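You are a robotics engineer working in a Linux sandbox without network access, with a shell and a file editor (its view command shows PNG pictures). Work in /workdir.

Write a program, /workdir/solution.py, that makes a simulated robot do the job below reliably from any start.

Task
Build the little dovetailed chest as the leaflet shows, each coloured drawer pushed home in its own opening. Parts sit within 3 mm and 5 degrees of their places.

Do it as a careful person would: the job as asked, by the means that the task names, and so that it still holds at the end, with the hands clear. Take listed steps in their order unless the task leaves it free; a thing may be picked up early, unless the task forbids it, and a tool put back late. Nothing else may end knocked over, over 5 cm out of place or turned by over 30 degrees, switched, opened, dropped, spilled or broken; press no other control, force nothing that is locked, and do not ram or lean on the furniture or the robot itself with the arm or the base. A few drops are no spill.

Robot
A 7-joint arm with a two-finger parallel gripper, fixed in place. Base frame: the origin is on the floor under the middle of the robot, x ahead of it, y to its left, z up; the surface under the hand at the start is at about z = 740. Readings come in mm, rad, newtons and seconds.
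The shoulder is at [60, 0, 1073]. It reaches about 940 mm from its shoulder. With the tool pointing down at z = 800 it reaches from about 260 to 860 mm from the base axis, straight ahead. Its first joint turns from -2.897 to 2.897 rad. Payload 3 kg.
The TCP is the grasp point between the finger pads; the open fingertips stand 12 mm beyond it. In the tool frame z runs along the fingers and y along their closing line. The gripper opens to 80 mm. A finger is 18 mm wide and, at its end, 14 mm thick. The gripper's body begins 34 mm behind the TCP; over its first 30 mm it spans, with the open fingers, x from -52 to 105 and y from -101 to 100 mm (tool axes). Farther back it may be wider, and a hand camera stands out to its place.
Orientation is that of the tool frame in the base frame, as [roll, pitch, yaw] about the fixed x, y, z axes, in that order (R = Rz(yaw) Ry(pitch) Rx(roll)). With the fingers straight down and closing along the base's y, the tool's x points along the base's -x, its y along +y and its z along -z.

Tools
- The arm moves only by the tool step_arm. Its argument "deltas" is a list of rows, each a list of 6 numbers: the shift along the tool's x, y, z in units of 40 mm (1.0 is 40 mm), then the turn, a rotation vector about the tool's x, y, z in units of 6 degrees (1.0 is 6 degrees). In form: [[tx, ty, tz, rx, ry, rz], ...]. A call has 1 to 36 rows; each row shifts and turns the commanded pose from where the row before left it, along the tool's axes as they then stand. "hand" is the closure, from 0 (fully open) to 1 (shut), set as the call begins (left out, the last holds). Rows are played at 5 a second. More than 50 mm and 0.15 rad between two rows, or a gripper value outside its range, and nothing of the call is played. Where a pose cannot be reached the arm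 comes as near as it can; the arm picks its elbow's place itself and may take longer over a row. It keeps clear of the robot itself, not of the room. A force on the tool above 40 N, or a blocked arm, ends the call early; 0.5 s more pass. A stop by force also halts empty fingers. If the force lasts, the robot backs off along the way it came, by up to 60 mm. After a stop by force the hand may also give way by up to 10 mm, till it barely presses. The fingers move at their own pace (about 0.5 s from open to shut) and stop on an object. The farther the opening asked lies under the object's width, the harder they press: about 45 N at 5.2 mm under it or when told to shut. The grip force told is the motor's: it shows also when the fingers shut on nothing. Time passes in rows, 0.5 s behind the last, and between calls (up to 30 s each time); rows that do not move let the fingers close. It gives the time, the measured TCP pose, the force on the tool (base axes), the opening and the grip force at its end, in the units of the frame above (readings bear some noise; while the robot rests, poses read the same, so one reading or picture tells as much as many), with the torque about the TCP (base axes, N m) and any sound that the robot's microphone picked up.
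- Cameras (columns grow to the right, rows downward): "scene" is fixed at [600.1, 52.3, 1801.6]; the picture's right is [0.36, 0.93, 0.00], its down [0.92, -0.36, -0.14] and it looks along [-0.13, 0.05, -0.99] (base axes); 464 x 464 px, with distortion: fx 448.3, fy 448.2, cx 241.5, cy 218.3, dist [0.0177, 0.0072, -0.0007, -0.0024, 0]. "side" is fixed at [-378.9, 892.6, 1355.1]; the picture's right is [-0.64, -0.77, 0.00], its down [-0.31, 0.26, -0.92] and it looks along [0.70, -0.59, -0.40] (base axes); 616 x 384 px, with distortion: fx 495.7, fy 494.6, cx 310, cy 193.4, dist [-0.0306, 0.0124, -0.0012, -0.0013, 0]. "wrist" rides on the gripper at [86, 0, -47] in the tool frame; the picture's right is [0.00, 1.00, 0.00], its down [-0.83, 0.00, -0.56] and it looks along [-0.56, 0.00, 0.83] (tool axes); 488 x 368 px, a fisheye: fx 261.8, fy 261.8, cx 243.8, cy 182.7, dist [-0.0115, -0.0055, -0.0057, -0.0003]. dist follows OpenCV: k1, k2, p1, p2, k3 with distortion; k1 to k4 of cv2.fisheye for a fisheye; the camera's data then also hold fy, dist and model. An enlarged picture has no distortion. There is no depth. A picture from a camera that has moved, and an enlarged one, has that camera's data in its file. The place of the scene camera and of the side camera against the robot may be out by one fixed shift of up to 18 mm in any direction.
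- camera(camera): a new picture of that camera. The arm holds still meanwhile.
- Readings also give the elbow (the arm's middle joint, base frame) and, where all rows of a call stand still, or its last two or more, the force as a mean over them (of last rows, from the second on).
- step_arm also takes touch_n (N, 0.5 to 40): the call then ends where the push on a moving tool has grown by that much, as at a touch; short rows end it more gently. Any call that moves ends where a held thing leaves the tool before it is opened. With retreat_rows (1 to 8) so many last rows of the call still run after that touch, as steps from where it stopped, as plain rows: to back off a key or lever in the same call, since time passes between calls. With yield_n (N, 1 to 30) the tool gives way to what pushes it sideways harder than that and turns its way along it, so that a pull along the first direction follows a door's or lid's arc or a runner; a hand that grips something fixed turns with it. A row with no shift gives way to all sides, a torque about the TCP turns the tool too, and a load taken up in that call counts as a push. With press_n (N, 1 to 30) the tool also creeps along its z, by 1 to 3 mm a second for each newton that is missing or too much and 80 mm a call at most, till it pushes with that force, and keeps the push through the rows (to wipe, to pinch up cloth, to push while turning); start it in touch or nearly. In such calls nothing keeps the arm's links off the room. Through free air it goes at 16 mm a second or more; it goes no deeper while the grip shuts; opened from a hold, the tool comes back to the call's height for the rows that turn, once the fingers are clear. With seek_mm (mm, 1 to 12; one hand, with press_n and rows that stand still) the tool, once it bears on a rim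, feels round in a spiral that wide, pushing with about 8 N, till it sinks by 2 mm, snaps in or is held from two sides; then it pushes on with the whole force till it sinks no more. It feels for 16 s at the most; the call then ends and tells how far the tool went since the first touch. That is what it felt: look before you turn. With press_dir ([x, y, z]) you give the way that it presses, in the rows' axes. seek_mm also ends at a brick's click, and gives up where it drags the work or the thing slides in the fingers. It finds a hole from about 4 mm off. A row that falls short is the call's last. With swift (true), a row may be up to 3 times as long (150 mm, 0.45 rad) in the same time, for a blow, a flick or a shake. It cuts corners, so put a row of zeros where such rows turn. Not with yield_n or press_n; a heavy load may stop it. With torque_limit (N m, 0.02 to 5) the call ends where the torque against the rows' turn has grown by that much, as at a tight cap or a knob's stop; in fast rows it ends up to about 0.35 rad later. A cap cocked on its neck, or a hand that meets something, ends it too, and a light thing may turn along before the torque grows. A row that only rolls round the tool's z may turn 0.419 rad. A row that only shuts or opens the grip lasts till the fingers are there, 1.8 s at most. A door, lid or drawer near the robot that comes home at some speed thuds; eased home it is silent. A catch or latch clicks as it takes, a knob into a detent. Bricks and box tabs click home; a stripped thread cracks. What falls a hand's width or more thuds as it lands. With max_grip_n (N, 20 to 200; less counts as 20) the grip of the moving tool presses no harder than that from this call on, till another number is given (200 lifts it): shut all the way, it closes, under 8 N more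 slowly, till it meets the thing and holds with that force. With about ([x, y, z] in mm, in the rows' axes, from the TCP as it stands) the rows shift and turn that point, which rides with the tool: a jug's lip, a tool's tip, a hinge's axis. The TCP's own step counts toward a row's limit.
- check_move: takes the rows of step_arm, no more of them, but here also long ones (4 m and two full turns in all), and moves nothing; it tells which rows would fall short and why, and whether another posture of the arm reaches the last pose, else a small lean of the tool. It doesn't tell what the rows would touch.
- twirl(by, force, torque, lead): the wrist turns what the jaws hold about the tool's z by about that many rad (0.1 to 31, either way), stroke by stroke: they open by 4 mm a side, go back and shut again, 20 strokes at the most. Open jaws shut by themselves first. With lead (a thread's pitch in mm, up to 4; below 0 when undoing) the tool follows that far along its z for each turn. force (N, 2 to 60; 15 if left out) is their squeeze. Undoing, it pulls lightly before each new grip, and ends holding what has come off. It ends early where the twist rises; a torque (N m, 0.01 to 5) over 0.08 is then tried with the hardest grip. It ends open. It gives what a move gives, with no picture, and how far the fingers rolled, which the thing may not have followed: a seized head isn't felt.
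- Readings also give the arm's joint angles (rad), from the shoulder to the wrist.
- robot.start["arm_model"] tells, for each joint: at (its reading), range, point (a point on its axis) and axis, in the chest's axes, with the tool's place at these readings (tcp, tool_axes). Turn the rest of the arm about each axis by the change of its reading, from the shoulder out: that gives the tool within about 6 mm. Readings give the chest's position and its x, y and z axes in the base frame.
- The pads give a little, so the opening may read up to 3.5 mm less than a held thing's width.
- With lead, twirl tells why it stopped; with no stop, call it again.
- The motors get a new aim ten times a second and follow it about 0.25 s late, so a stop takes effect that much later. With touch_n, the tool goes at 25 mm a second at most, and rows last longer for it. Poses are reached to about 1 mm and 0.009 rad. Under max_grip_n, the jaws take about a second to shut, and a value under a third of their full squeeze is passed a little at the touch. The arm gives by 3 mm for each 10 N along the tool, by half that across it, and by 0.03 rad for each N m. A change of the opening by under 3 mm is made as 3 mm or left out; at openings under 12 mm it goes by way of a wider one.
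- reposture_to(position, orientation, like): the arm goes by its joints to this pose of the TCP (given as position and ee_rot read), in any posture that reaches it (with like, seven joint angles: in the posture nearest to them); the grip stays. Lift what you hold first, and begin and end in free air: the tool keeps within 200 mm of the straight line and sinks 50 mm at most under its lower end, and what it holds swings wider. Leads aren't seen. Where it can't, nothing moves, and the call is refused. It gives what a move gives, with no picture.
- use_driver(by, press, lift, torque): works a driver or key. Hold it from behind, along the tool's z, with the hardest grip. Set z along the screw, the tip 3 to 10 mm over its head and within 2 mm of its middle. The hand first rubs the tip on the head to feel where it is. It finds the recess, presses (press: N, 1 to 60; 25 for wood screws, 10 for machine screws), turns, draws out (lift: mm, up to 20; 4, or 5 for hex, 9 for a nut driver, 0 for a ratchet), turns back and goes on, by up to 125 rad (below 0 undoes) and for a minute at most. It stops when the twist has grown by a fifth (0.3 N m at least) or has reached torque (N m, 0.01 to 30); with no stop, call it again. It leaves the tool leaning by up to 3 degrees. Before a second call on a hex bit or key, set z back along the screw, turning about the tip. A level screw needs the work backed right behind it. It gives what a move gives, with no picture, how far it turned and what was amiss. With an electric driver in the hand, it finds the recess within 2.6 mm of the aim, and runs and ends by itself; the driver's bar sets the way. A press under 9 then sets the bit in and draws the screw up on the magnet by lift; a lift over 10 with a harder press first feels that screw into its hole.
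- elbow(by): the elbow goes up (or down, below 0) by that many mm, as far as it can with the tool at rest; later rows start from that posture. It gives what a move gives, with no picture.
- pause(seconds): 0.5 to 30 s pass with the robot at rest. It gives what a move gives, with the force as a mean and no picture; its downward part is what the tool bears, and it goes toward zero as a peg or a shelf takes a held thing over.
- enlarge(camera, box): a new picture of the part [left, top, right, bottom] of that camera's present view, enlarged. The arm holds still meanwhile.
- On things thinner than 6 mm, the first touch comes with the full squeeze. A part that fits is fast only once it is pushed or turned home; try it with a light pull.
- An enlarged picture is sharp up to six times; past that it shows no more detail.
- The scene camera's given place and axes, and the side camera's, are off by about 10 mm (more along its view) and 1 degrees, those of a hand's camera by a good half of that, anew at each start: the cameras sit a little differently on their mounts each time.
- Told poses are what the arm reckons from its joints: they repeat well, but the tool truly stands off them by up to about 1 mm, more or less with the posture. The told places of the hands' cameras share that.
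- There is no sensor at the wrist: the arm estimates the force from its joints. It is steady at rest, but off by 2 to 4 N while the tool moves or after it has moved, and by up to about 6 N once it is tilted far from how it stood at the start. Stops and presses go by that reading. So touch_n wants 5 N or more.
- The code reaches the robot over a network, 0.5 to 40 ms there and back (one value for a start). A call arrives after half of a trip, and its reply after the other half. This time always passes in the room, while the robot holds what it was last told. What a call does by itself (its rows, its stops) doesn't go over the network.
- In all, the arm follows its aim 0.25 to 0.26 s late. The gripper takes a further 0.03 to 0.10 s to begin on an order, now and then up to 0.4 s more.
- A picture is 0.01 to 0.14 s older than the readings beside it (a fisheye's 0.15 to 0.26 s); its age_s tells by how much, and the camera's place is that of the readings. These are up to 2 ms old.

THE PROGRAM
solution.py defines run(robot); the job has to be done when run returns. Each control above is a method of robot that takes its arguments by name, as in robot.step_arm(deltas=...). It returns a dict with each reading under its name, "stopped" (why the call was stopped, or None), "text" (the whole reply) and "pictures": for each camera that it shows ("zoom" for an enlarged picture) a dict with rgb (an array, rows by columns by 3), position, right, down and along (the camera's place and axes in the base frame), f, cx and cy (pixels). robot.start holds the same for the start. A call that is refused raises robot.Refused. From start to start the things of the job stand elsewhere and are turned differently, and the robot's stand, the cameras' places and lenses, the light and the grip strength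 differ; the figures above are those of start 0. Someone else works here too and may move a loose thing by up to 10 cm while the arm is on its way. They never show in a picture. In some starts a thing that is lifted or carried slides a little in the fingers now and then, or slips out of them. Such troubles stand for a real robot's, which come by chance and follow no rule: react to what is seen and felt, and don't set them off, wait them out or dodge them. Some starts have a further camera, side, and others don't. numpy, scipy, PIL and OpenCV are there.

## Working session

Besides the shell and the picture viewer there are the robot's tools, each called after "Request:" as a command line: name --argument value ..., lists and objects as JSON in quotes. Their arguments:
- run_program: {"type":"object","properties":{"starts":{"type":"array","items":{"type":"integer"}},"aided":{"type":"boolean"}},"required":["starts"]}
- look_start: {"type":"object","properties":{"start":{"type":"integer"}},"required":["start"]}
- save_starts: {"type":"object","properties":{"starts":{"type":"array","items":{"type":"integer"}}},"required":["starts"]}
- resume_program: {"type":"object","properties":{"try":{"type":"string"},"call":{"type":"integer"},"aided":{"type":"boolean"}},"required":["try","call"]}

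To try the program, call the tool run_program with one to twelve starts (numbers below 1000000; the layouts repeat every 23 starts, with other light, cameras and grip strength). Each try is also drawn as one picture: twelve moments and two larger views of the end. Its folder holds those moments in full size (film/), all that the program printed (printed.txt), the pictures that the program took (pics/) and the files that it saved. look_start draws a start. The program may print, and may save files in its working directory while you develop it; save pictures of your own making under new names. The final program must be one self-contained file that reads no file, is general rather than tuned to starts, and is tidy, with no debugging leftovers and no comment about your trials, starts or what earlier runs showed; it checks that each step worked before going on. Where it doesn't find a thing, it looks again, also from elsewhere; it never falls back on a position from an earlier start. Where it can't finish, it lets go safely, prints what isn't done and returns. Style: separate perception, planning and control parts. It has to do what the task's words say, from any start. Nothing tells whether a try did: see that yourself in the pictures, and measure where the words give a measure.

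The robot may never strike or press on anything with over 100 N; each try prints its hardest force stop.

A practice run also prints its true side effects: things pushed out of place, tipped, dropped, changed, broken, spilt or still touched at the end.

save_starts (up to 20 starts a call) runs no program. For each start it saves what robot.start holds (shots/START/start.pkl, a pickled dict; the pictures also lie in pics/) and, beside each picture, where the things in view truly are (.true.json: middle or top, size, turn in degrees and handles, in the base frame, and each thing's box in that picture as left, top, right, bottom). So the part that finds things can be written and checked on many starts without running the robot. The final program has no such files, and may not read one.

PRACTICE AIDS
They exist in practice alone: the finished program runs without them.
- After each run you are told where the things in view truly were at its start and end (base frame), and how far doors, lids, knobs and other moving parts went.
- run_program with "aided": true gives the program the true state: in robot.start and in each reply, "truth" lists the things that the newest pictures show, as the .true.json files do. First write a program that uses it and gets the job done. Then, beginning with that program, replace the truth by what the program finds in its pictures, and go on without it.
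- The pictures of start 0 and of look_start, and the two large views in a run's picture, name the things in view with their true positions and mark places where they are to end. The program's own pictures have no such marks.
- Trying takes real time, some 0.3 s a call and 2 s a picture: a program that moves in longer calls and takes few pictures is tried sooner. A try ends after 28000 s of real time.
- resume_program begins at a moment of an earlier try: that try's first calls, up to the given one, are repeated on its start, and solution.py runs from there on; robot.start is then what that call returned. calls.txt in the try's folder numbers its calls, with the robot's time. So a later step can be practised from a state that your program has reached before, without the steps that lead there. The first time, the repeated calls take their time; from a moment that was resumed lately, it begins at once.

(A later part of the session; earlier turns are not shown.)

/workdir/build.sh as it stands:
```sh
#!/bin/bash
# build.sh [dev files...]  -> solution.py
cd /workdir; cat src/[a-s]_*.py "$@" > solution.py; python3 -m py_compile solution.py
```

```bash
cd /workdir && cat src/g_kin*.py; sed -n 1,330p src/h_planning*.py
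```

```text
# ======================================================================================
# Planning: the arm's reach
# ======================================================================================

LINK_RADIUS = 76.0
# A post stands behind the arm: how far to either side the arm may swing, and how far with ease.
FULL_SWING, EASY_SWING = 117.0, 85.0
# The joints after the first, with the wrist drawn in over the shoulder.
FOLDED = (-0.9, 0.0, 1.7, 0.0, 2.34, 0.0)


def tool_down(yaw=0.0, lean=0.0):
    """Tool orientation with the camera looking along `yaw`, the fingers leaning that way."""
    return rz(yaw) @ ry(-lean) @ ry(180)


class Kinematics:
    """The arm's joints and links, from the model that the robot gives at the start."""

    def __init__(self, start, world):
        self.world = world
        model, origin = start["arm_model"], np.array(start["chest position"], float)
        self.home = np.array(model["at"], float)
        self.low, self.high = np.array(model["range"], float).T
        self.low[0], self.high[0] = np.radians([-FULL_SWING, FULL_SWING])
        self.points = np.array(model["point"], float) + origin
        self.axes = unit(np.array(model["axis"], float))
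        self.home_tool = frame(np.array(model["tcp"], float) + origin)
        self.home_tool[:3, :3] = Rotation.from_matrix(np.array(model["tool_axes"]).T).as_matrix()
        self.shoulder = self.points[0]

    def chain(self, joints):
        """Tool pose, and each joint's place and axis."""
        pose, points, axes = np.eye(4), [], []
        for point, axis, angle in zip(self.points, self.axes, joints - self.home):
            points.append(pose[:3, :3] @ point + pose[:3, 3])
            axes.append(pose[:3, :3] @ axis)
            turn = frame(rotvec=axis * angle)
            turn[:3, 3] = point - turn[:3, :3] @ point
            pose = pose @ turn
        return pose @ self.home_tool, np.array(points), np.array(axes)

    def bearing(self, position):
        return heading(position[:2] - self.shoulder[:2])

    def at_ease(self, pose, height):
        """The pose at this height (or its own), at a distance from the shoulder that is easy to reach."""
        place = self.shoulder + 500 * unit((pose[:3, 3] - self.shoulder) * [1, 1, 0])
        return frame(np.r_[place[:2], max(height, pose[2, 3])] - pose[:3, 3]) @ pose

    def follow(self, joints, goal, free=True):
        """Joints near the given ones that put the tool at `goal`, or None; only the free ones turn."""
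        joints = np.array(joints, float)
        for _ in range(40):
            tool, points, axes = self.chain(joints)
            turn = cv2.Rodrigues(goal[:3, :3] @ tool[:3, :3].T)[0].ravel()
            error = np.r_[(goal[:3, 3] - tool[:3, 3]) / 300, turn]
            size = np.linalg.norm(error)
            if size < 1.5e-3:
                return joints
            jacobian = np.c_[np.cross(axes, tool[:3, 3] - points) / 300, axes].T * free
            damped = jacobian @ jacobian.T + 2e-4 * np.eye(6)
            joints = joints + jacobian.T @ np.linalg.solve(damped, error * min(1, 0.3 / size))
        return None

    def follow_within_stops(self, joints, goal):
        """As `follow`, but like the arm itself it swings the elbow aside where a joint meets its stop."""
        joints = self.follow(joints, goal)
        if joints is None:
            return None
        stopped = np.clip(joints, self.low + 0.1, self.high - 0.05)
        return self.follow(stopped, goal, free=stopped == joints)

    def posture(self, goal, slack=0.0):
        """Joints for `goal` with the elbow up, or None where they come near their limits."""
        bearing = self.bearing(goal[:3, 3])
        seed = np.array([np.radians(bearing), 0.2, 0.0, 2.3, 0.0, 0.64, 0.0])
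        along = goal[:3, 2]
        lean = np.cross(along, -UP)
        upright = frame(rotvec=unit(lean) * np.arccos(np.clip(-along[2], -1, 1))) @ goal
        yaw = wrapped(heading(-upright[:3, 0]) - bearing - 45) + 45
        seed[6] = -np.radians(yaw)
        joints = self.follow(seed, goal)
        fits = joints is not None and abs(joints[2]) < 0.7 + 5 * slack and self.margin(joints) > -slack
        return joints if fits else None

    def link_room(self, joints):
        """The gap between the forearm and wrist, and what stands on the bench."""
        _, (*_, elbow, wrist, _, _), axes = self.chain(joints)
        points = wrist + np.array([45 * axes[5], -45 * axes[5], (elbow - wrist) / 4, (elbow - wrist) / 2])
        room = points[:, 2].min() - TABLE
        for body in self.world.others():
            shape = body.shape
            if np.linalg.norm(points - body.pose[:3, 3], axis=1).min() < shape.radius + LINK_RADIUS + 30:
                local = moved(inv(body.pose), points)
                outside = np.linalg.norm(local - np.clip(local, shape.low, shape.high), axis=1)
                room = min(room, np.maximum(outside, shape.distance(local)).min())
        return room - LINK_RADIUS

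    def margin(self, joints):
        """How far the joints are from the limits that are kept (rad), or the links from things (dm)."""
        spare = np.array([0.15, 0.15, 0.15, 0.45, 0.15, 0.1, 0.12])
        return min((joints - self.low - spare).min(), (self.high - 0.08 - joints).min(), self.link_room(joints) / 100)


# ======================================================================================
# Planning: room, grasps and ways
# ======================================================================================

# Gaps wider than this all count alike.
FAR = 40.0
# How far before its goal a carried part halts, and the empty hand.
STANDOFF, BACKOFF = 25.0, 45.0
# The cosine of the most that the fingers may lean from the plumb line.
STEEP = 0.45
# How much nearer to its limits than planned the arm may go.
SLACK = 0.07


def distance_between(first, first_pose, second, second_pose):
    """The gap between two volumes (never too large, FAR at the most)."""
    least = FAR
    if np.linalg.norm(first_pose[:3, 3] - second_pose[:3, 3]) < first.radius + second.radius + FAR:
        relative = inv(second_pose) @ first_pose
        for one, other, pose in ((first, second, relative), (second, first, inv(relative))):
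            points = moved(pose, one.wire)
            points = points[((points > other.low - least) & (points < other.high + least)).all(1)]
            if len(points):
                least = min(least, other.distance(points).min())
    return least


def room_for(volume, pose, obstacles):
    """The gap between a volume and the nearest obstacle."""
    return min([FAR] + [distance_between(volume, pose, body.shape, body.pose) for body in obstacles])


def is_over(points, board):
    return (abs(moved(inv(board.pose), points)[:, :2]) < board.shape.high[:2] - 3).all()


def hand_room(tool, gap, obstacles):
    hand = hand_volume(round(gap))
    return min(room_for(hand, tool, obstacles), lowest(hand, tool) - TABLE)


def is_free(tools, gap, obstacles, margin):
    return all(hand_room(tool, gap, obstacles) > margin for tool in tools)


def backed(tool, distance=BACKOFF):
    return tool @ shift(0, 0, -distance)


def lifted(tool, height):
    return shift(0, 0, height) @ tool


@dataclass(frozen=True, eq=False)
class Grasp:
    tool: np.ndarray      # in the part's frame
    width: float
    cost: float
    low: bool = False     # whether the fingertips go almost down to the bench
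    weak: bool = False    # whether it only serves to carry a flat part, not to stand it up

    @property
    def opening(self):
        return min(self.width + 14, 80)

    @property
    def tight(self):
        return self.width > 76


def _pinches(width, closing, points, leans):
    """Grasps at these points (with their costs) that close along an axis and lean about it."""
    axes = {"x": rz(90), "y": np.eye(4), "z": rx(90)}[closing]
    return [Grasp(shift(*point[:3]) @ axes @ tool_down(0, lean) @ rz(flip), width, point[3] + abs(lean) / 10)
            for point, lean, flip in itertools.product(points, leans, (0, 180))]


def _edge_grasps(shape, stance, width, holds, weak=False):
    """Grasps by the edges of the shape as it lies flat in this stance.

    Each hold gives the place along x, the lean, the fingertips' height over the underside, and the cost.
    """
    grasps, fingers = [], Volume(finger_solids(width))
    for (x, lean, clear, cost), flip in itertools.product(holds, (0, 180)):
        tool = shift(x) @ tool_down(0, lean) @ rz(flip)
        tool = lifted(tool, lowest(shape, stance) + clear - lowest(fingers, tool))
        grasps.append(Grasp(inv(stance) @ tool, width, cost, low=clear > 0, weak=weak))
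    return grasps


def _usable(shape, grasps, turns):
    """The grasps that keep the open hand off the part, in all its turns, the best first."""
    def is_clear(grasp):
        hand, need = hand_volume(round(grasp.opening) + 6 * grasp.tight), 1.0 if grasp.low else 1.8
        return all(distance_between(hand, backed(grasp.tool, d), shape, np.eye(4)) > need for d in (0, 15))

    kept = [grasp for grasp in grasps if is_clear(grasp)]
    kept = [replace(grasp, tool=turn @ grasp.tool) for grasp in kept for turn in turns]
    return sorted(kept, key=lambda grasp: grasp.cost)


@lru_cache(maxsize=None)
def grasps_of(shape):
    """The ways to hold the upright shape."""
    fan, turns = (0, 10, -10, 20, -20, 30, -30), shape.symmetries
    if shape is SIDE:
        points = [(0, 0, 26, 0), (0, 0, 32, 1.5), *((0, y, 28, 2) for y in (-20, 20)),
                  *((0, y, 28, 3) for y in (-35, 35))]
        grasps, turns = _pinches(12, "x", points, fan), [np.eye(4), rx(180)]
    elif shape is BACK:
        grasps = _pinches(6, "y", [(0, 0, 26, 0), (-25, 0, 26, 2), (25, 0, 26, 2)], fan)
    elif shape is DIVIDER:
        points = [(0, -37, 12, 0), (0, -33, 12, 0.2), (0, -41, 11, 1.2)]
        grasps = [g for g in _pinches(6, "x", points, (37, 42, 50, 58)) if g.tool[1, 0] > 0]
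        grasps += _pinches(6, "x", [(0, 0, 8, 0)], fan)
    elif shape is SHELF:
        grasps = _pinches(6, "x", [(0, 0, 8, 0), (0, -20, 8, 2)], fan[:5])
    elif shape is TOP:
        grasps = _pinches(14, "y", [(0, 0, 9.5, 0), (0, 0, 12, 0.5)], fan[:5])
    else:
        grasps = [replace(g, cost=abs(tilt_of(g.tool) - 18) / 10)
                  for g in _pinches(56, "x", [(0, -23, 11, 0)], (18, 24, 12, 6))]
        grasps += _pinches(56, "x", [(0, 0, 8, 1)], fan[:5]) + _pinches(4, "y", [(0, 46, 11, 3)], fan)
    return _usable(shape, grasps, turns)


@lru_cache(maxsize=None)
def spare_grasps_of(shape):
    """Further grasps, that only serve to turn over or to shift a part that has fallen."""
    def all_round(width, closing, points):
        grasps = _pinches(width, closing, [(*point, 0) for point in points], range(-165, 181, 15))
        return [replace(grasp, cost=3.0) for grasp in grasps]

    def along_edge(spots):
        leans = (45, -45, 37, -37, 30, -30, 15, -15, 0)
        return [(x, lean, clear, cost + clear) for x, cost in spots for lean in leans for clear in (1.0, 2.5)]

    def at_pins(holds):
        return [(end * x, end * lean, clear, 1.0 + rank / 2)
                for rank, (x, lean, clear) in enumerate(holds) for end in (-1, 1)]

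    if shape is SIDE:
        grasps = all_round(12, "x", [(0, y, z) for y in (-32, 0, 32) for z in (-29, 0, 29) if y or z])
        # The pins are widest at the inner face, so with that face down the fingers must reach below it.
        grasps += _edge_grasps(shape, ry(90), 62, at_pins([(55, -45, 1), (57, -37, 1), (56, -30, 1), (51, 0, 1),
                                                           (50.5, 30, 1), (54.5, -45, 2.5), (51, 0, 2.5)]))
        grasps += _edge_grasps(shape, ry(-90), 62, at_pins([(57.5, -45, -12), (57, -37, -12), (55.5, -30, -12),
                                                            (52, 0, -6), (52, 0, -3)]))
        grasps += _edge_grasps(shape, ry(-90), 62, at_pins([(50.2, 30, 1), (51, 37, 1), (50.2, 22, 1)]), weak=True)
    elif shape is BACK:
        grasps = all_round(6, "y", [(48, 0, 0), (48, 0, 25), (25, 0, 26), (57, 0, 0), (57, 0, 32)])
        # The fingers open too little to leave it standing free.
        grasps += _edge_grasps(shape, rx(90), 79.6, along_edge([(45, 0), (25, 0.5), (0, 1)]), weak=True)
    elif shape is DIVIDER:
        grasps = all_round(6, "x", [(0, 28, 0), (0, 28, 8), (0, 28, -8), (0, 0, 8), (0, 0, -8)])
        grasps += _edge_grasps(shape, rz(90) @ ry(90), 41.2, along_edge([(-22, 0), (0, 0.5), (22, 0)]))
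    elif shape is SHELF:
        grasps = all_round(6, "x", [(0, 0, 8), (0, 28, 8)])
        grasps += all_round(6, "z", [(x, y, -18.3) for x, y in ((50, 0), (50, 28), (50, -28))])
    elif shape is TOP:
        grasps = all_round(14, "y", [(0, 0, 13), (18, 0, 13)]) + all_round(56, "x", [(0, 0, 13)])
        grasps += all_round(12, "z", [(x, y, -11.5) for x, y in ((50, 0), (50, 32), (50, -32))])
    else:
        grasps = all_round(56, "x", [(0, y, z) for y in (-22, 7, 36) for z in (-6, 0, 6)])
        grasps += all_round(36, "z", [(x, y, 0) for x in (-22, 22) for y in (-26, 7, 40)])
        grasps += all_round(4, "x", [(x, 9, 11) for x in (-26, 26)])
    return _usable(shape, grasps, shape.symmetries)


@dataclass(frozen=True)
class Joint:
    """How a part goes into the chest: along `way` (in the base's frame) by `depth`.

    `tips` are the ends of its leading edge, from the middle of the seated part.
    """
    way: tuple
    depth: float
    tips: tuple

    def out(self, distance):
        """The shift that takes a seated part this far back out."""
        return frame(-distance * np.array(self.way, float))

    def distance_out(self, pose, seat):
        return (seat - pose)[:3, 3] @ self.way

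    def tips_out(self, pose, seat):
        """How far each of the leading tips is from home."""
        tips = seat[:3, 3] + self.tips
        return (tips - moved(pose @ inv(seat), tips)) @ self.way


DOWN, INWARD = (0, 0, -1), (0, 1, 0)
JOINTS = {
    SIDE: Joint(DOWN, 11.7, ((0, -22, -51.7), (0, 22, -51.7))),
    BACK: Joint(DOWN, 80.0, ((-62, 0, -39.8), (62, 0, -39.8))),
    DIVIDER: Joint(DOWN, 4.6, ((0, -35, -20.6), (0, 35, -20.6))),
    SHELF: Joint(INWARD, 81.8, ((-62, 40.9, -18.3), (62, 40.9, -18.3))),
    TOP: Joint(DOWN, 11.7, ((-66, 0, -17.5), (66, 0, -17.5))),
    DRAWER: Joint(INWARD, 82.0, ((-28, 48, -18), (28, 48, 18))),
}
# The parts to the left and to the right between which a part goes.
NEIGHBOURS = {
    "back": ("left side", "right side"), "shelf": ("left side", "right side"),
    "top": ("left side", "right side"), "red": ("left side", "divider"),
    "yellow": ("divider", "right side"), "blue": ("left side", "shelf"), "green": ("shelf", "right side"),
}
# Poses, in the base's frame, that let a firm grasp get at a part that has lain flat:
# the side lies over the base's rim, the back leans on the narrow end of a side.
PROPS = {
    SIDE: [rz(turn) @ shift(-out, 0, 19) @ rz(end) @ ry(-90)
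           for turn, out in ((0, 42), (180, 42), (90, 24), (270, 24)) for end in (0, 180)],
    BACK: [rz(turn) @ shift(x, 65.6, 48.7) @ rz(-90) @ ry(-70) @ rx(90) @ twin
           for turn in (0, 180) for x in (-66, 66) for twin in BACK.symmetries],
}
# How far from its place (mm), and how much askew (degrees), a part may seem and count as home.
HOME, ASKEW = 1.6, 3.0
# How far a drawer may stand out when it is let go, and still be held by its opening.
MOST_OUT = 60.0
# What it costs to set a part down for a new grasp, and to move the chest once more.
STAGING_COST, RESITING_COST = 2.5, 6.0


def seat_of(name, world):
    """A part's place in the base's frame, allowing for the play of its neighbours."""
    shape, seat = PARTS[name]
    if name not in NEIGHBOURS:
        return seat
    joint = JOINTS[shape]
    mouths = moved(joint.out(joint.depth), seat[:3, 3] + joint.tips)
    left, right = (moved(world[other].local @ inv(PARTS[other][1]), mouth) - mouth
                   for other, mouth in zip(NEIGHBOURS[name], mouths))
    x, y, _ = (left + right) / 2
    if joint.way == INWARD:
        return shift(x) @ seat
    turn = np.degrees((right - left)[1] / (mouths[1] - mouths[0])[0])
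    return shift(x, y) @ about(seat[:3, 3], rz(turn)) @ seat


def is_home(part):
    seat = PARTS[part.name][1]
    return JOINTS[part.shape].tips_out(part.local, seat).max() < HOME and gap_between(seat, part.local)[1] < ASKEW


def parts_before(name):
    """The chest as it stands, at the origin, when this part is due."""
    names = list(PARTS)[:max(3, list(PARTS).index(name))]
    return [Body(other, *PARTS[other]) for other in names if other != name]


def clears_chest(name, tool, gap, margin):
    hand = hand_volume(round(gap))
    return room_for(hand, tool, parts_before(name)) > margin and lowest(hand, tool) > BASE.low[2] + 5


@lru_cache(maxsize=None)
def release_gap(name, grasp):
    """How far from home the part is let go to keep the hand off the chest; None if that fails."""
    shape, seat = PARTS[name]
    joint, tool = JOINTS[shape], seat @ grasp.tool
    if tool[2, 2] > -STEEP or (joint.way == INWARD and tool[1, 0] > 0):
        return None
    for short in np.arange(20, MOST_OUT + 1, 2.0) if shape is DRAWER else [0.0]:
        tools = [joint.out(d) @ tool for d in np.linspace(short, joint.depth, 4)]
        tools += [backed(tools[0], d) for d in (20, BACKOFF)]
        if all(clears_chest(name, t, grasp.opening, 3.5 if short else 2.0) for t in tools):
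            return short
    return None


@lru_cache(maxsize=None)
def fitting_grasps(name):
    """The grasps with which the part can be put into the chest, even if it droops a little in them."""
    gaps = ((grasp, release_gap(name, grasp)) for grasp in grasps_of(PARTS[name][0]))
    return [grasp for grasp, gap in gaps if gap is not None and gap <= MOST_OUT - 6]


@lru_cache(maxsize=None)
def pushes_of(name):
    """Tool poses, in the base's frame, with the shut fingers on the front of a drawer or shelf that is home."""
    shape, seat = PARTS[name]
    front = frame(moved(seat, (0, -48, -2) if shape is DRAWER else (0, -41, 9)))
    tools = [front @ tool_down(90, lean) @ shift(9, 0, -12) for lean in (20, 15, 24, 28, 33)]
    tools += [front @ tool_down(90, lean) @ shift(9, 0, -12) @ rz(180) for lean in (34, 42)]
    return [tool for tool in tools if clears_chest(name, tool, 0, 2.5)]


def picking_poses(tool):
    return [tool, lifted(tool, 30), backed(tool, 20), backed(tool)]


def effort(grasp, *poses):
    """A grasp's cost, with that of the lean it takes to hold the part at these poses."""
    return grasp.cost + max(tilt_of(pose @ grasp.tool) for pose in poses) / 10


def has_room(pose, grasp, obstacles, spare=0.0):
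    """Whether the hand can come to a part at this pose, and leave with it."""
    tool, margin = pose @ grasp.tool, 2.5 + spare / 2
    poses = picking_poses(lifted(tool, (margin - 0.5) * grasp.low))
    return tool[2, 2] < -STEEP and is_free(poses, grasp.opening, obstacles, margin)


@lru_cache(maxsize=None)
def stages_of(name):
    """The part's stances, first those from which it is fitted with the fewest changes of grasp.

    With each come the grasps that can set the part down so, and those that lead on from there.
    """
    shape, stages = PARTS[name][0], []
    grasps = [grasp for grasp in grasps_of(shape) + spare_grasps_of(shape) if not grasp.weak]
    rests = [on_bench(shape, stance @ turn) for stance in shape.stances for turn in shape.symmetries]
    left = [(rest, [g for g in grasps if has_room(rest, g, (), 6.0)]) for rest in rests]
    useful = set(fitting_grasps(name))
    while level := [(rest, allowed) for rest, allowed in left if useful.intersection(allowed)]:
        stages += [(rest, set(allowed), [g for g in allowed if g in useful]) for rest, allowed in level]
        left = [(rest, allowed) for rest, allowed in left if not useful.intersection(allowed)]
        useful = useful.union(*(allowed for _, allowed in level))
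    return stages


def handiest_twin(body):
    """Of the body's poses that look the same, the one that is nearest to being fitted."""
    ups = np.array([rest[2, :3] for rest, _, _ in stages_of(body.name)])
    return min((body.pose @ turn for turn in body.shape.symmetries),
               key=lambda pose: np.argmax((ups @ pose[2, :3]).round(3)))
```

```bash
cd /workdir && ./build.sh dev/debug.py; cat dev/debug.py; cat resume.sh; sed -n 290,350p runs/064_start90009/calls.txt | tr '\n' ';'
```

```text
# ---------------- development hooks ----------------
import pickle, time, traceback, base64, zlib
np.set_printoptions(precision=2, suppress=True, linewidth=200)
DEV = {"calls": 0, "t": 0.0, "n": 0, "views": [], "cpu": time.process_time(), "truth": {}}


def _fmt(x):
    if isinstance(x, (float, np.floating)):
        return "%.2f" % x
    if isinstance(x, (tuple, list)):
        return "(" + " ".join(_fmt(y) for y in x) + ")"
    return str(x)


def log(*args):
    with open("log.txt", "a") as f:
        print("[%d %.0fs]" % (DEV["calls"], DEV["t"]), *[_fmt(a) for a in args], file=f)


def trouble_text():
    e = __import__("sys").exc_info()[1]
    return e if isinstance(e, Trouble) else "UNEXPECTED " + traceback.format_exc()


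def six(pose):
    t = twist(pose)
    return np.r_[t[:3], np.degrees(t[3:])]


def overlay(view, bodies, others=(), k=2):
    im = cv2.resize(np.clip(view.image, 0, 255).astype(np.uint8)[..., ::-1], None, fx=k, fy=k, interpolation=cv2.INTER_CUBIC)
    for b in bodies:
        if not isinstance(b.shape, Shape):
            continue
        c = view.edges_in_sight(b, (*bodies, *others))
        if not len(c):
            continue
        e = view.measure(b, c, 2); px, o, s = view.pixels(e.points), e.offsets, e.strength
        for u, oo, ss in zip(px, o, s):
            cv2.circle(im, tuple(((u * k + (k - 1) / 2) * 16).astype(int)), 14, (0, 255, 0) if ss > .3 and abs(oo) < 1 else (255, 0, 255), -1, cv2.LINE_AA, 4)
    return im


def show(tag, views, bodies):
    t = time.process_time()
    ims = [overlay(v, bodies) for v in views]
    h = max(i.shape[0] for i in ims)
    im = np.hstack([cv2.copyMakeBorder(i, 0, h - i.shape[0], 0, 0, 0) for i in ims])
    DEV["n"] += 1
    cv2.imwrite("o%03d_%s.jpg" % (DEV["calls"], tag.replace(" ", "_")), im, [1, 88])


class Counted:
    def __init__(self, robot):
        self._robot, self.start, self.Refused = robot, robot.start, robot.Refused

    def sabotage(self, kw):
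        b = DEV.get("builder")
        load = b and b.world.load
        if not load:
            self.__dict__["left"] = None
            return None
        if self.__dict__.get("left") is None:
            self.left = 10 ** 6
            key = load.name.split()[-1]
            if DROPS.get(key, 0) > self.__dict__.setdefault("rng", np.random.default_rng(SEED + int(abs(self.start["position"][0] * 1000 + self.start["position"][1] * 10)))).random():
                DROPS[key] -= 1
                self.left = int(self.rng.integers(*ROWS))
        rows = kw["deltas"]
        moving = sum(any(abs(x) > 1e-9 for x in r) for r in rows)
        if self.left >= moving or len(kw) > 1:
            self.left -= moving
            return None
        k = max(self.left, 0); self.left = 10 ** 6
        if k:
            DEV["calls"] += 1; self._robot.step_arm(deltas=rows[:k])
        DEV["calls"] += 2
        self._robot.step_arm(deltas=rows[k:k + 2], hand=float(np.clip(1 - (b.arm.gap + 8) / 80, 0, 1)))
        r = dict(self._robot.step_arm(deltas=[[0] * 6], hand=1.0))
        r["stopped"] = "injected drop"
        log("INJECT", load.name, r["position"], r["finger_gap"])
        return r

    def __getattr__(self, name):
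        def call(**kw):
            r = self.sabotage(kw) if name == "step_arm" else None
            if r is None:
                DEV["calls"] += 1
                r = getattr(self._robot, name)(**kw)
            DEV["t"] = r.get("t", DEV["t"])
            if r.get("stopped"):
                log("STOPPED", name, r["stopped"], r.get("contact_force"))
            snd = [l for l in r["text"].splitlines() if "sound" in l.lower() or "heard" in l.lower()]
            if snd:
                log("SOUND", snd)
            if name == "enlarge":
                DEV["zoom"] = r["pictures"]["zoom"]
            if "truth" in r:
                DEV["truth"] = r["truth"]
            return r
        return call


_window = Eye.window


def _logged_window(self, middle, half):
    v = _window(self, middle, half)
    v.call = DEV["calls"]
    z = DEV["zoom"]
    if DEV.get("builder"):
        st = snapshot(DEV["builder"]); del st["start"]
        st.update(tool=self.arm.pose, gap=self.arm.gap, png=cv2.imencode(".png", z["rgb"][..., ::-1])[1], lens={k: z[k] for k in ("f", "cx", "cy")})
        pickle.dump(st, open("v%03d.pkl" % v.call, "wb"))
    return v


Eye.window = _logged_window


def snapshot(builder):
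    w = builder.world
    return {"bodies": [(b.name, b.local, b.prior, b.spread, b.held, None if b.parent is None else "base" if not b.held else b.parent.local) for b in w.bodies.values()],
          "racks": [(r.shape.low, r.shape.high, r.pose) for r in w.racks], "mount": (builder.eye.mount.local, builder.eye.mount.prior), "tint": builder.eye.tint,
          "start": DEV.get("start"), "calls": DEV["calls"], "last_seen": w.last_seen}


def checkpoint(builder):
    log("checkpoint", len(builder.world.chest))
    pickle.dump(snapshot(builder), open("ck%03d.pkl" % DEV["calls"], "wb"))


def restore(builder, st):
    w = builder.world
    for name, local, prior, spread, held, parent in st["bodies"]:
        b = w.bodies[name] = Body(name, PARTS[name][0] if name in PARTS else FIXTURES[name], local)
        b.prior, b.spread, b.held = prior, spread, held
    for name, local, prior, spread, held, parent in st["bodies"]:
        if held:
            w.set_held(w[name], local); w[name].parent.local = parent; w.grip_is_sure = True; w[name].parent.prior = parent if max(gap_between(parent, np.eye(4))) > 3 else np.eye(4)
        elif parent is not None:
            w[name].parent = w["base"]
    for lo, hi, pose in st["racks"]:
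        w.racks.append(Body("rack", Volume([block(lo[0], hi[0], lo[1], hi[1], lo[2], hi[2])]), pose))
    builder.eye.mount.local, builder.eye.mount.prior = st["mount"]
    builder.eye.tint = st["tint"]


RESUME = None
DROPS, SEED, ROWS = {}, 0, (3, 13)
SCRIPT = None


def run(robot):
    robot = Counted(robot)
    st = pickle.loads(zlib.decompress(base64.b64decode(RESUME))) if RESUME else None
    now = robot.start
    if st:
        DEV["calls"] = st["calls"]; robot.start = st["start"]
    first = robot.start
    DEV["start"] = {k: v for k, v in first.items() if k != "pictures"}
    DEV["start"]["pictures"] = {n: {**p, "rgb": np.zeros_like(p["rgb"])} for n, p in first["pictures"].items()}
    b = DEV["builder"] = Builder(robot)
    if st:
        restore(b, st); b.arm._note(now); b.arm.at_rest = False; b.arm.aim = b.arm.pose
        b.arm.held_width = max(b.arm.gap, 4.0) if b.world.load else 0.0
        b.done = {p.name for p in b.world.chest}; b.sited = len(b.done) > 2; b.world.last_seen.update({k: v if isinstance(v, list) else [] if v is None else [v] for k, v in st.get("last_seen", {}).items()})
    try:
        if st and b.world.load and b.arm.has_dropped and not SCRIPT:
            b.handler.empty_hand(); b.review()
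        SCRIPT(b) if SCRIPT else b.build()
        b.finish()
    except Exception:
        log(traceback.format_exc()); print(traceback.format_exc().splitlines()[-1])
    log("cpu", time.process_time() - DEV["cpu"], "MB", __import__("resource").getrusage(0).ru_maxrss // 1024)
#!/bin/bash
# resume.sh runs/NNN_startS CALL [script.py] -> solution.py that resumes from that checkpoint
cd /workdir; python3 - "$1" "$2" > dev/_resume.py <<'P'
import sys,zlib,base64
print("RESUME = %r"%base64.b64encode(zlib.compress(open("%s/ck%03d.pkl"%(sys.argv[1],int(sys.argv[2])),"rb").read())).decode())
P
./build.sh dev/debug.py dev/_resume.py $3
290 472.1 s step_arm;291 473.4 s step_arm;292 474.3 s step_arm;293 474.3 s enlarge;294 474.4 s enlarge;295 476.9 s step_arm;296 477.6 s step_arm;297 479.9 s step_arm;298 479.9 s enlarge;299 480.0 s enlarge;300 483.4 s step_arm;301 483.4 s enlarge;302 483.4 s enlarge;303 487.5 s step_arm;304 489.2 s step_arm;305 489.2 s enlarge;306 489.3 s enlarge;307 493.1 s step_arm;308 497.0 s step_arm;309 500.9 s step_arm;310 502.3 s step_arm;311 503.4 s step_arm;312 508.1 s step_arm;313 508.2 s enlarge;314 508.2 s enlarge;315 508.2 s enlarge;316 514.9 s step_arm;317 514.9 s enlarge;318 522.1 s step_arm;319 522.1 s enlarge;320 525.2 s step_arm;321 531.2 s step_arm;322 531.3 s enlarge;323 532.1 s step_arm;324 533.6 s step_arm;325 535.0 s step_arm;326 536.2 s step_arm;327 544.5 s step_arm;328 545.8 s step_arm;329 545.8 s enlarge;330 547.6 s step_arm;331 548.9 s step_arm;332 550.5 s step_arm;333 551.4 s step_arm;334 552.1 s step_arm;335 553.8 s step_arm;336 583.4 s step_arm;337 584.5 s step_arm;338 586.0 s step_arm;339 587.0 s step_arm;340 594.9 s step_arm;341 596.2 s step_arm;342 596.2 s enlarge;343 627.2 s step_arm;344 628.3 s step_arm;345 629.4 s step_arm;346 630.1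 s step_arm;347 634.9 s step_arm;348 635.0 s enlarge;349 665.9 s step_arm;350 667.0 s step_arm;
```

Request:
run_program --starts '[90009]'

```text
start 90009: the program ran to its end; ended at 749 s after 492 calls; force stops 0; side effects: none; picture: runs/065_start90009/film.png
truly, at the start (base frame, mm): chest base middle [590.0, -219.0, 753.0], turned -27.0 degrees; chest side middle [866.0, 52.0, 803.0], turned 40.0 degrees; chest side middle [817.0, 11.0, 803.0], turned -140.0 degrees; chest back panel middle [769.0, 90.0, 791.0], turned -140.0 degrees; chest divider middle [620.0, 79.0, 772.0], turned -140.0 degrees; chest shelf middle [748.0, 219.0, 772.0], turned 24.0 degrees; chest top middle [746.0, -93.0, 768.0], turned 119.0 degrees; red brad drawer middle [367.0, -451.0, 769.0], turned 172.0 degrees; yellow brad drawer middle [264.0, -193.0, 766.0], turned 126.0 degrees; blue brad drawer middle [210.0, -360.0, 766.0], turned 14.0 degrees; green brad drawer middle [428.0, -330.0, 769.0], turned -135.0 degrees; drawer board middle [344.0, -320.0, 745.0], turned -135.0 degrees
truly, at the end (base frame, mm): chest base middle [561.0, -131.0, 753.0], turned 2.0 degrees; chest side middle [495.0, -133.0, 806.0], turned -178.0 degrees; chest side middle [628.0, -129.0, 806.0], turned 2.0 degrees; chest back panel middle [560.0, -91.0, 806.0], turned -178.0 degrees; chest divider middle [562.0, -136.0, 782.0], turned -179.0 degrees; chest shelf middle [561.0, -135.0, 824.0], turned 2.0 degrees; chest top middle [562.0, -131.0, 864.0], turned 2.0 degrees; red brad drawer middle [531.0, -143.0, 784.0], turned 1.0 degrees; yellow brad drawer middle [593.0, -141.0, 784.0], turned 2.0 degrees; blue brad drawer middle [530.0, -143.0, 827.0],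 turned 2.0 degrees; green brad drawer middle [592.0, -141.0, 827.0], turned 2.0 degrees; chest leaflet middle [796.0, -342.0, 873.0], turned -138.0 degrees; drawer board middle [344.0, -320.0, 745.0], turned -135.0 degrees; carcase board middle [736.0, 60.0, 751.0], turned -140.0 degrees
```

```bash
cd /workdir && sed -n 330,710p src/h_planning*.py
```

```text
def in_joint(name, pose, reach, play=6.0):
    """The twin of a pose (in the base's frame) that has the part's leading edge in its joint, or None.

    The edge may be out of the joint by up to `reach`, and beside it by up to `play`.
    """
    shape, seat = PARTS[name]
    joint = JOINTS[shape]
    edge = seat[:3, 3] + np.mean(joint.tips, axis=0)
    for twin in (pose @ turn for turn in shape.symmetries):
        miss = edge - moved(twin @ inv(seat), edge)
        out, aside = miss @ joint.way, np.linalg.norm(np.cross(miss, joint.way))
        if -3 < out < joint.depth + reach and aside < play and gap_between(seat, twin)[1] < 15:
            return twin
    return None


class Planner:
    """Chooses grasps, the chest's place, places to look from, and ways through the air."""

    def __init__(self, kinematics, world):
        self.arm, self.world = kinematics, world
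        self.shunned = set()    # grasps that have just failed
        self.random = np.random.default_rng(0)

    def reaches(self, poses, spare=0.0):
        """Whether the arm can go through these poses in one posture."""
        joints = self.arm.posture(poses[0])
        for pose in poses[1:]:
            if joints is None or self.arm.margin(joints) <= spare:
                return False
            joints = self.arm.follow(joints, pose)
        return joints is not None and self.arm.margin(joints) > spare and self.arm.posture(poses[-1]) is not None

    def run_length(self, tools, gap, obstacles):
        """Through how many of these poses the hand can go in one stroke."""
        joints = self.arm.posture(tools[0])
        for count, tool in enumerate(tools):
            joints = None if joints is None else self.arm.follow(joints, tool)
            if joints is None or self.arm.margin(joints) <= 0 or hand_room(tool, gap, obstacles) < 6:
                return count
        return len(tools)

    def can_pick(self, body, grasp, obstacles, spare=0.0):
        return ((spare > 0 or grasp not in self.shunned) and has_room(body.pose, grasp, obstacles, spare)
                and self.reaches(picking_poses(body.pose @ grasp.tool), spare / 100))

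    def picks_of(self, body, obstacles):
        """The grasps that can pick the body up and lead on from there, the plain ones first."""
        useful = set().union(*(allowed for _, allowed, _ in stages_of(body.name)))
        return (grasp for grasp in grasps_of(body.shape) + spare_grasps_of(body.shape)
                if (grasp.weak or grasp in useful) and self.can_pick(body, grasp, obstacles))

    def can_insert(self, name, grasp, base, obstacles, spare=0.0):
        shape, seat = PARTS[name]
        joint, short = JOINTS[shape], release_gap(name, grasp)
        if short is None:
            return False
        parts = [base @ joint.out(d) @ seat for d in np.linspace(joint.depth + STANDOFF, short, 3)]
        poses = [part @ grasp.tool for part in parts]
        poses.append(backed(poses[-1]))
        return (all(room_for(shape, part, obstacles) > 3 + spare for part in parts)
                and is_free(poses, grasp.opening, obstacles, 4 + spare) and self.reaches(poses, spare / 100))

    def push_for(self, name, base, obstacles, spare=0.0):
        """A pose from `pushes_of` with which the arm can push the drawer in, or None."""
        for tool in pushes_of(name):
            poses = [base @ shift(0, -d, 0) @ tool for d in (0, 35, 70)]
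            poses.append(lifted(poses[-1], 30))
            if is_free(poses, 0, obstacles, 4 + spare) and self.reaches(poses, spare / 100):
                return tool
        return None

    def grasp_for(self, body, joints):
        """The best grasp that serves both to pick the body up and to put it in its place."""
        world, found = self.world, []
        base, obstacles = world["base"].pose, world.others(body, *world.chest)
        for grasp in fitting_grasps(body.name):
            if found and grasp.cost > found[0][1].cost + 0.3:
                break
            if self.can_pick(body, grasp, world.others(body)) and self.can_insert(body.name, grasp, base, obstacles):
                tools = body.pose @ grasp.tool, base @ PARTS[body.name][1] @ grasp.tool
                rolls = [joints, *(self.arm.posture(tool) for tool in tools)]
                found.append((abs(np.diff([r[6] for r in rolls if r is not None])).sum(), grasp))
        return min(found, key=lambda entry: entry[0])[1] if found else None

    def sliding_way(self, site):
        """Poses through which the chest can slide and turn to `site`, or None."""
        start, obstacles = self.world["base"].pose, self.world.others(*self.world.chest)
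        need = min(8.0, room_for(BASE, start, obstacles) - 0.5)
        step = site[:3, 3] - start[:3, 3]
        turn = wrapped(heading(site[:, 0]) - heading(start[:, 0]))
        slides = np.linspace(0, 1, 2 + int(np.linalg.norm(step) / 10))
        for angle, when in itertools.product((turn, turn - 360 * np.sign(turn)), (1.0, 0.5, 0.0)):
            turns = np.linspace(0, angle, 2 + int(abs(angle) / 6))
            stages = ([(s, 0) for s in slides if s < when] + [(when, t) for t in turns]
                      + [(s, angle) for s in slides if s > when])
            way = [frame(s * step) @ start @ rz(t) for s, t in stages]
            if all(room_for(BASE, pose, obstacles) > need for pose in way):
                return way
        return None

    def on_known_bench(self):
        """A test of whether points lie among the things that stand on the bench."""
        known = [o for o in self.world.others() if o.name in FIXTURES or o.name == "base"]
        sides = ConvexHull(np.vstack([moved(o.pose, o.shape.corners)[:, :2] for o in known])).equations
        return lambda points: (points[:, :2] @ sides[:, :2].T + sides[:, 2]).max() < 25

    def strain(self, spot):
        """How far a spot is outside the ring in which the arm works easily."""
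        reach = np.linalg.norm((spot - self.arm.shoulder)[:2])
        return max(0, reach - 700, 380 - reach)

    def resting_places(self, body, stance, keep_off=()):
        """Free poses on the bench for the body in this stance, the handiest first."""
        shape, base, others = body.shape, self.world["base"].pose, self.world.others(body)
        boards, is_on_bench = [o for o in others if o.is_board], self.on_known_bench()
        middle, steps = moved(base, (0, -170, 0)), np.arange(-420, 421, 30.0)
        spots = [middle + (x, y, 0) for x, y in itertools.product(steps, steps)]
        for spot in sorted(spots, key=lambda spot: np.linalg.norm(spot - middle) + 3 * self.strain(spot)):
            if not is_on_bench(spot[None]) or any(np.linalg.norm((spot - p)[:2]) < 180 for p in keep_off):
                continue
            for turn in (0, 30, -30, 60, -60, 90, -90, 120, -120, 150, -150, 180):
                pose = on_bench(shape, frame(spot) @ rz(heading(base[:, 0]) + turn) @ stance)
                under = [board for board in boards if is_over(moved(pose, shape.corners), board)]
                pose = lifted(pose, BOARD_THICKNESS * len(under))
                if (is_on_bench(moved(pose, shape.corners))
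                        and room_for(shape, pose, [o for o in others if o not in under]) > 12):
                    yield Body(body.name, shape, pose)

    def staging_for(self, body):
        """A grasp, and a pose to set the body down in, that bring it nearer to being fitted."""
        world, name = self.world, body.name
        base, others, beside = world["base"].pose, world.others(body), world.others(body, *world.chest)
        picks = list(self.picks_of(body, others))
        for stance, allowed, onward in stages_of(name):
            firsts = sorted((g for g in picks if g in allowed), key=lambda g: effort(g, body.pose, stance))[:8]
            finals = [g for g in onward if g in fitting_grasps(name)]
            wanted = sorted(onward, key=lambda g: effort(g, stance))[:6]
            if finals and firsts:
                wanted = [g for g in finals if self.can_insert(name, g, base, beside)][:2]
            for staged in self.resting_places(body, stance) if firsts and wanted else ():
                if any(self.can_pick(staged, g, others, 10.0) for g in wanted):
                    for grasp in firsts:
                        if self.can_pick(staged, grasp, others, 6.0):
                            return grasp, staged.pose
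        return self.propping_for(body, [grasp for grasp in picks if grasp.weak])

    def propping_for(self, body, grasps):
        """One of these weak grasps, and a pose on the chest (or else one with more room) to take the body to."""
        base, others = self.world["base"], self.world.others(body)
        options = []
        for prop in PROPS[body.shape] if grasps else ():
            staged = Body(body.name, body.shape, base.pose @ prop)
            if room_for(body.shape, staged.pose, self.world.others(body, base)) > -1:
                onward = set(self.picks_of(staged, others))
                ranks = [rank for rank, (_, allowed, _) in enumerate(stages_of(body.name)) if allowed & onward]
                options += [(ranks[0] + effort(grasp, body.pose, staged.pose), grasp, staged)
                            for grasp in grasps if ranks]
        for _, grasp, staged in sorted(options, key=lambda option: option[0]):
            if self.can_pick(staged, grasp, others, 3.0):
                return grasp, staged.pose
        return self.parking_for(body, grasps[:8], levelled(body.pose), [body.pose[:3, 3]])

    def parking_for(self, body, grasps, stance, keep_off):
        """One of the grasps, and a pose away from the points `keep_off` to set the body down in."""
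        others = self.world.others(body)
        for staged in self.resting_places(body, stance, keep_off) if grasps else ():
            for grasp in grasps:
                if self.can_pick(staged, grasp, others, 6.0):
                    return grasp, staged.pose
        return None

    def clearing_for(self, body):
        """A loose part that bars the way to the body, with a grasp and a pose to move it to."""
        world, others = self.world, self.world.others(body)
        loose = sorted((o for o in world.loose if o is not body), key=lambda o: gap_between(o.pose, body.pose)[0])
        grasps = list(self.picks_of(body, [o for o in others if o not in loose]))
        for count, part in enumerate(loose):
            rest = [o for o in others if o not in loose[:count + 1]]
            if any(has_room(body.pose, grasp, rest) for grasp in grasps):
                picks = list(itertools.islice(self.picks_of(part, world.others(part)), 8))
                parking = self.parking_for(part, picks, levelled(part.pose), [body.pose[:3, 3]])
                return parking and (part, *parking)
        return None

    def shoves_of(self, body):
        """Shifts by which the body can slide along the bench, roughly the most useful first."""
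        others, is_on_bench, found = self.world.others(body), self.on_known_bench(), []
        bars = [other for other in others if not other.is_board]
        # It slides off the loose parts on which it lies.
        others = [o for o in others if o not in self.world.loose or room_for(body.shape, body.pose, [o]) > 3]
        need = min(0.0, room_for(body.shape, lifted(body.pose, 3), others)) - 0.5
        for bearing in range(0, 360, 20):
            for stroke in range(15, 106, 15):
                step = stroke * rz(bearing)[:3, 0]
                pose = frame(step) @ body.pose
                if room_for(body.shape, lifted(pose, 3), others) < need:
                    break
                merit = room_for(body.shape, pose, bars) + stroke / 8 - 0.3 * self.strain(pose[:3, 3])
                found.append((merit + 50 * is_on_bench(pose[None, :3, 3]) + 10 * self.random.random(), step))
        return [step for _, step in sorted(found, key=lambda entry: -entry[0])]

    def stroke_for(self, body, step):
        """The poses from and to which the shut fingers go to push the body by this step, or None."""
        others, fingers = self.world.others(body), Volume(finger_solids(0))
        way, across, points = unit(step), unit(np.cross(step, UP)), moved(body.pose, body.shape.wire)
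        for aside in (0, 12, -12):
            middle = body.pose[:3, 3] + aside * across
            line = points[abs((points - middle) @ across) < 13]
            ahead = (line - middle) @ way
            spot, height = middle + (ahead.min() - 22) * way, line[ahead < ahead.min() + 6, 2].min() + 2
            for lean, turn in itertools.product((0, 15, -15, 30, -30, 45, -45), (0, 90, 180, 270)):
                start = backed(frame(spot) @ tool_down(heading(way) + turn, lean), 12)
                start = lifted(start, height - lowest(fingers, start))
                end = frame(step + 10 * way) @ start
                poses = [lifted(start, 40), *(blend(start, end, k / 6) for k in range(7)), lifted(end, 40)]
                if (room_for(hand_volume(0), start, [body]) > 3 and is_free(poses, 0, others, 1.0)
                        and self.reaches(poses)):
                    return start, end
        return None

    def shove_for(self, body):
        """A stroke that pushes the body to where it can be picked up, or else to more room; or None."""
        others, steps = self.world.others(body), self.shoves_of(body)
        freeing = (step for step in steps
                   if any(self.picks_of(Body(body.name, body.shape, frame(step) @ body.pose), others)))
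        easing = (step for step in steps if self.strain(body.pose[:3, 3] + step) <= self.strain(body.pose[:3, 3]))
        return next(filter(None, (self.stroke_for(body, step) for step in itertools.chain(freeing, easing))), None)

    def sites(self):
        """Free poses for the chest near the present one, with the cost of getting there."""
        world, is_on_bench = self.world, self.on_known_bench()
        base, obstacles = world["base"].pose, world.others(*world.chest)
        steps = np.arange(-120, 121, 30.0)
        moves = [(np.hypot(x, y) / 40 + abs(turn) / 150, x, y, turn)
                 for x, y, turn in itertools.product(steps, steps, np.arange(-165, 181, 15))]
        for cost, x, y, turn in sorted(moves):
            site = shift(x, y) @ base @ rz(turn)
            if cost == 0 or (is_on_bench(moved(site, BASE.corners)) and room_for(BASE, site, obstacles) > 12):
                yield cost, site

    def way_to_site(self, names):
        """The chest's way to a near pose at which these parts can be fitted in turn, or None."""
        world, needs = self.world, []
        for count, name in enumerate(names, 1):
            obstacles = [o for o in world.others(*world.chest) if o.name not in names[:count]]
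            picks = list(itertools.islice(self.picks_of(world[name], obstacles), 30))
            needs.append((name, fitting_grasps(name)[:6], picks, obstacles))

        def extra_cost(site, name, inserts, picks, obstacles):
            if name in DRAWERS and self.push_for(name, site, obstacles, 6.0) is None:
                return np.inf
            chest = [Body(part.name, part.shape, site @ part.pose) for part in parts_before(name)]
            pose, direct = world[name].pose, [g for g in picks if g in fitting_grasps(name)]
            staged = not picks and room_for(world[name].shape, pose, chest) >= FAR
            for grasp in direct + picks:
                if is_free([pose @ grasp.tool, backed(pose @ grasp.tool)], grasp.opening, chest, 10):
                    staged = True
                    if grasp not in direct:
                        break
                    if self.can_insert(name, grasp, site, obstacles, 6.0):
                        return min(grasp.cost - direct[0].cost, STAGING_COST)
            if staged and any(self.can_insert(name, g, site, obstacles, 6.0) for g in inserts):
                return STAGING_COST * bool(direct)
            return np.inf

        best, way = np.inf, None
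        for cost, site in self.sites():
            if cost > best - 0.5:
                break
            for need in needs:
                later = names.index(need[0])
                cost += min(extra_cost(site, *need), RESITING_COST * (1 + 1 / later) if later else np.inf)
                if cost >= best:
                    needs.insert(0, needs.pop([n is need for n in needs].index(True)))
                    break
            else:
                found = [] if np.allclose(site, world["base"].pose) else self.sliding_way(site)
                if found is not None:
                    best, way = cost, found
        log("site cost", best)  #dev
        return way

    def can_fit_here(self, name):
        """Whether the chest stands so that the part can be picked up and put in."""
        world = self.world
        base, obstacles = world["base"].pose, world.others(world[name], *world.chest)
        return (any(self.picks_of(world[name], world.others(*world.loose)))
                and any(self.can_insert(name, grasp, base, obstacles) for grasp in fitting_grasps(name))
                and (name not in DRAWERS or self.push_for(name, base, obstacles) is not None))

    def viewpoints(self, target, yaws, distance, mount, gap, lean):
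        """Free tool poses from which the camera looks at `target` along one of the yaws."""
        obstacles = self.world.others()
        for farther, yaw, more in itertools.product((0, 50), yaws, (0, 15, -15, 30, -30)):
            tool = tool_down(yaw, lean + more)
            camera = tool @ mount
            tool[:3, 3] = target - (distance + farther) * camera[:3, 2] - camera[:3, 3]
            if hand_room(tool, gap, obstacles) > 25 and self.arm.posture(tool) is not None:
                yield tool


class Router:
    """Finds ways through the air for the hand, and what it holds, from one pose to another."""

    def __init__(self, kinematics, world, gap, start, joints, goal):
        self.arm, self.obstacles, self.load, self.gap = kinematics, world.others(), world.load, gap
        self.start, self.joints, self.goal = start, joints, goal
        self.room_at_ends = np.minimum([self.room(start), self.room(goal)], 8.0) - 2

    def bottom(self, tool):
        hand = lowest(hand_volume(round(self.gap)), tool)
        return min(hand, lowest(self.load.shape, tool @ self.load.pose)) if self.load else hand

    def room(self, tool):
        carried = room_for(self.load.shape, tool @ self.load.pose, self.obstacles) if self.load else FAR
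        return min(hand_room(tool, self.gap, self.obstacles), carried, self.bottom(tool) - TABLE)

    def is_clear(self, way, clearance):
        """Whether the arm can go this way with this much room; right over its ends, less will do."""
        ends = np.array([self.start[:2, 3], self.goal[:2, 3]])
        joints, margin = self.joints, min(0.0, self.arm.margin(self.joints)) - SLACK
        for before, after in zip([self.start] + way, way):
            count = 2 + int(gap_between(before, after)[0] / 45)
            for pose in (blend(before, after, (k + 1) / count) for k in range(count)):
                need = min(clearance, (self.room_at_ends + 0.25 * np.linalg.norm(ends - pose[:2, 3], axis=1)).min())
                joints = self.arm.follow_within_stops(joints, pose)
                if joints is None or self.arm.margin(joints) < margin or self.room(pose) < need:
                    return False
        return True

    def raised(self, pose, joints, height):
        """The pose, and its joints, lifted towards `height` as far as the arm goes."""
        while pose[2, 3] < height - 1:
            higher = lifted(pose, min(25.0, height - pose[2, 3]))
            moved_joints = self.arm.follow(joints, higher)
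            if moved_joints is None or self.arm.margin(moved_joints) < min(0.0, self.arm.margin(joints)):
                break
            pose, joints = higher, moved_joints
        return pose, joints

    def swing(self, first, last):
        """Tool poses as the joints go evenly from one set of readings to another."""
        distance = gap_between(self.arm.chain(first)[0], self.arm.chain(last)[0])[0]
        count = 1 + int(max(abs(last - first).max() / 0.14, distance / 42))
        return [self.arm.chain(first + (last - first) * k / count)[0] for k in range(1, count)]

    def lowered(self, way):
        """The way brought down to just above what it passes over, so that nothing could fall far."""
        least, heights = min(self.start[2, 3], self.goal[2, 3]), []
        for pose in way[:-1]:
            while (step := min(self.room(pose) - 28, pose[2, 3] - least)) > 2:
                pose = lifted(pose, -step)
            heights.append(pose[2, 3])
        return [lifted(pose, min(0.0, max(heights[max(k - 1, 0):k + 2]) - pose[2, 3]))
                for k, pose in enumerate(way[:-1])] + way[-1:]

    def ways(self):
        """Lists of tool poses that lead to the goal without touching anything, the lowest first."""
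        arm, start, goal = self.arm, self.start, self.goal
        final = arm.posture(goal, SLACK)
        if final is None:
            return
        tops = [moved(o.pose, o.shape.corners)[:, 2].max() for o in self.obstacles if o.name != "leaflet"]
        ceiling = max(tops) + 25 if len(tops) > 3 else TABLE + 150
        hang = max(pose[2, 3] - self.bottom(pose) for pose in (start, goal))
        heights = [ceiling + hang + more for more in (0, 50, 110, 170)]
        distance, angle = gap_between(start, goal)
        if distance < 130 and angle < 70:
            heights.insert(0, 0.0)
        for clearance, detour, height in itertools.product((20, 9), (False, True), heights):
            (up, first), (over, last) = self.raised(start, self.joints, height), self.raised(goal, final, height)
            stops = [first, last]
            if detour:
                easy = [arm.posture(arm.at_ease(pose, height)) for pose in (up, over)]
                stops[1:1] = [joints for joints in easy if joints is not None]
            way = [up, *(pose for a, b in zip(stops, stops[1:]) for pose in self.swing(a, b)), over, goal]
            if self.is_clear(way, clearance):
                low = self.load and self.lowered(way)
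                yield low if low and self.is_clear(low, clearance) else way
```

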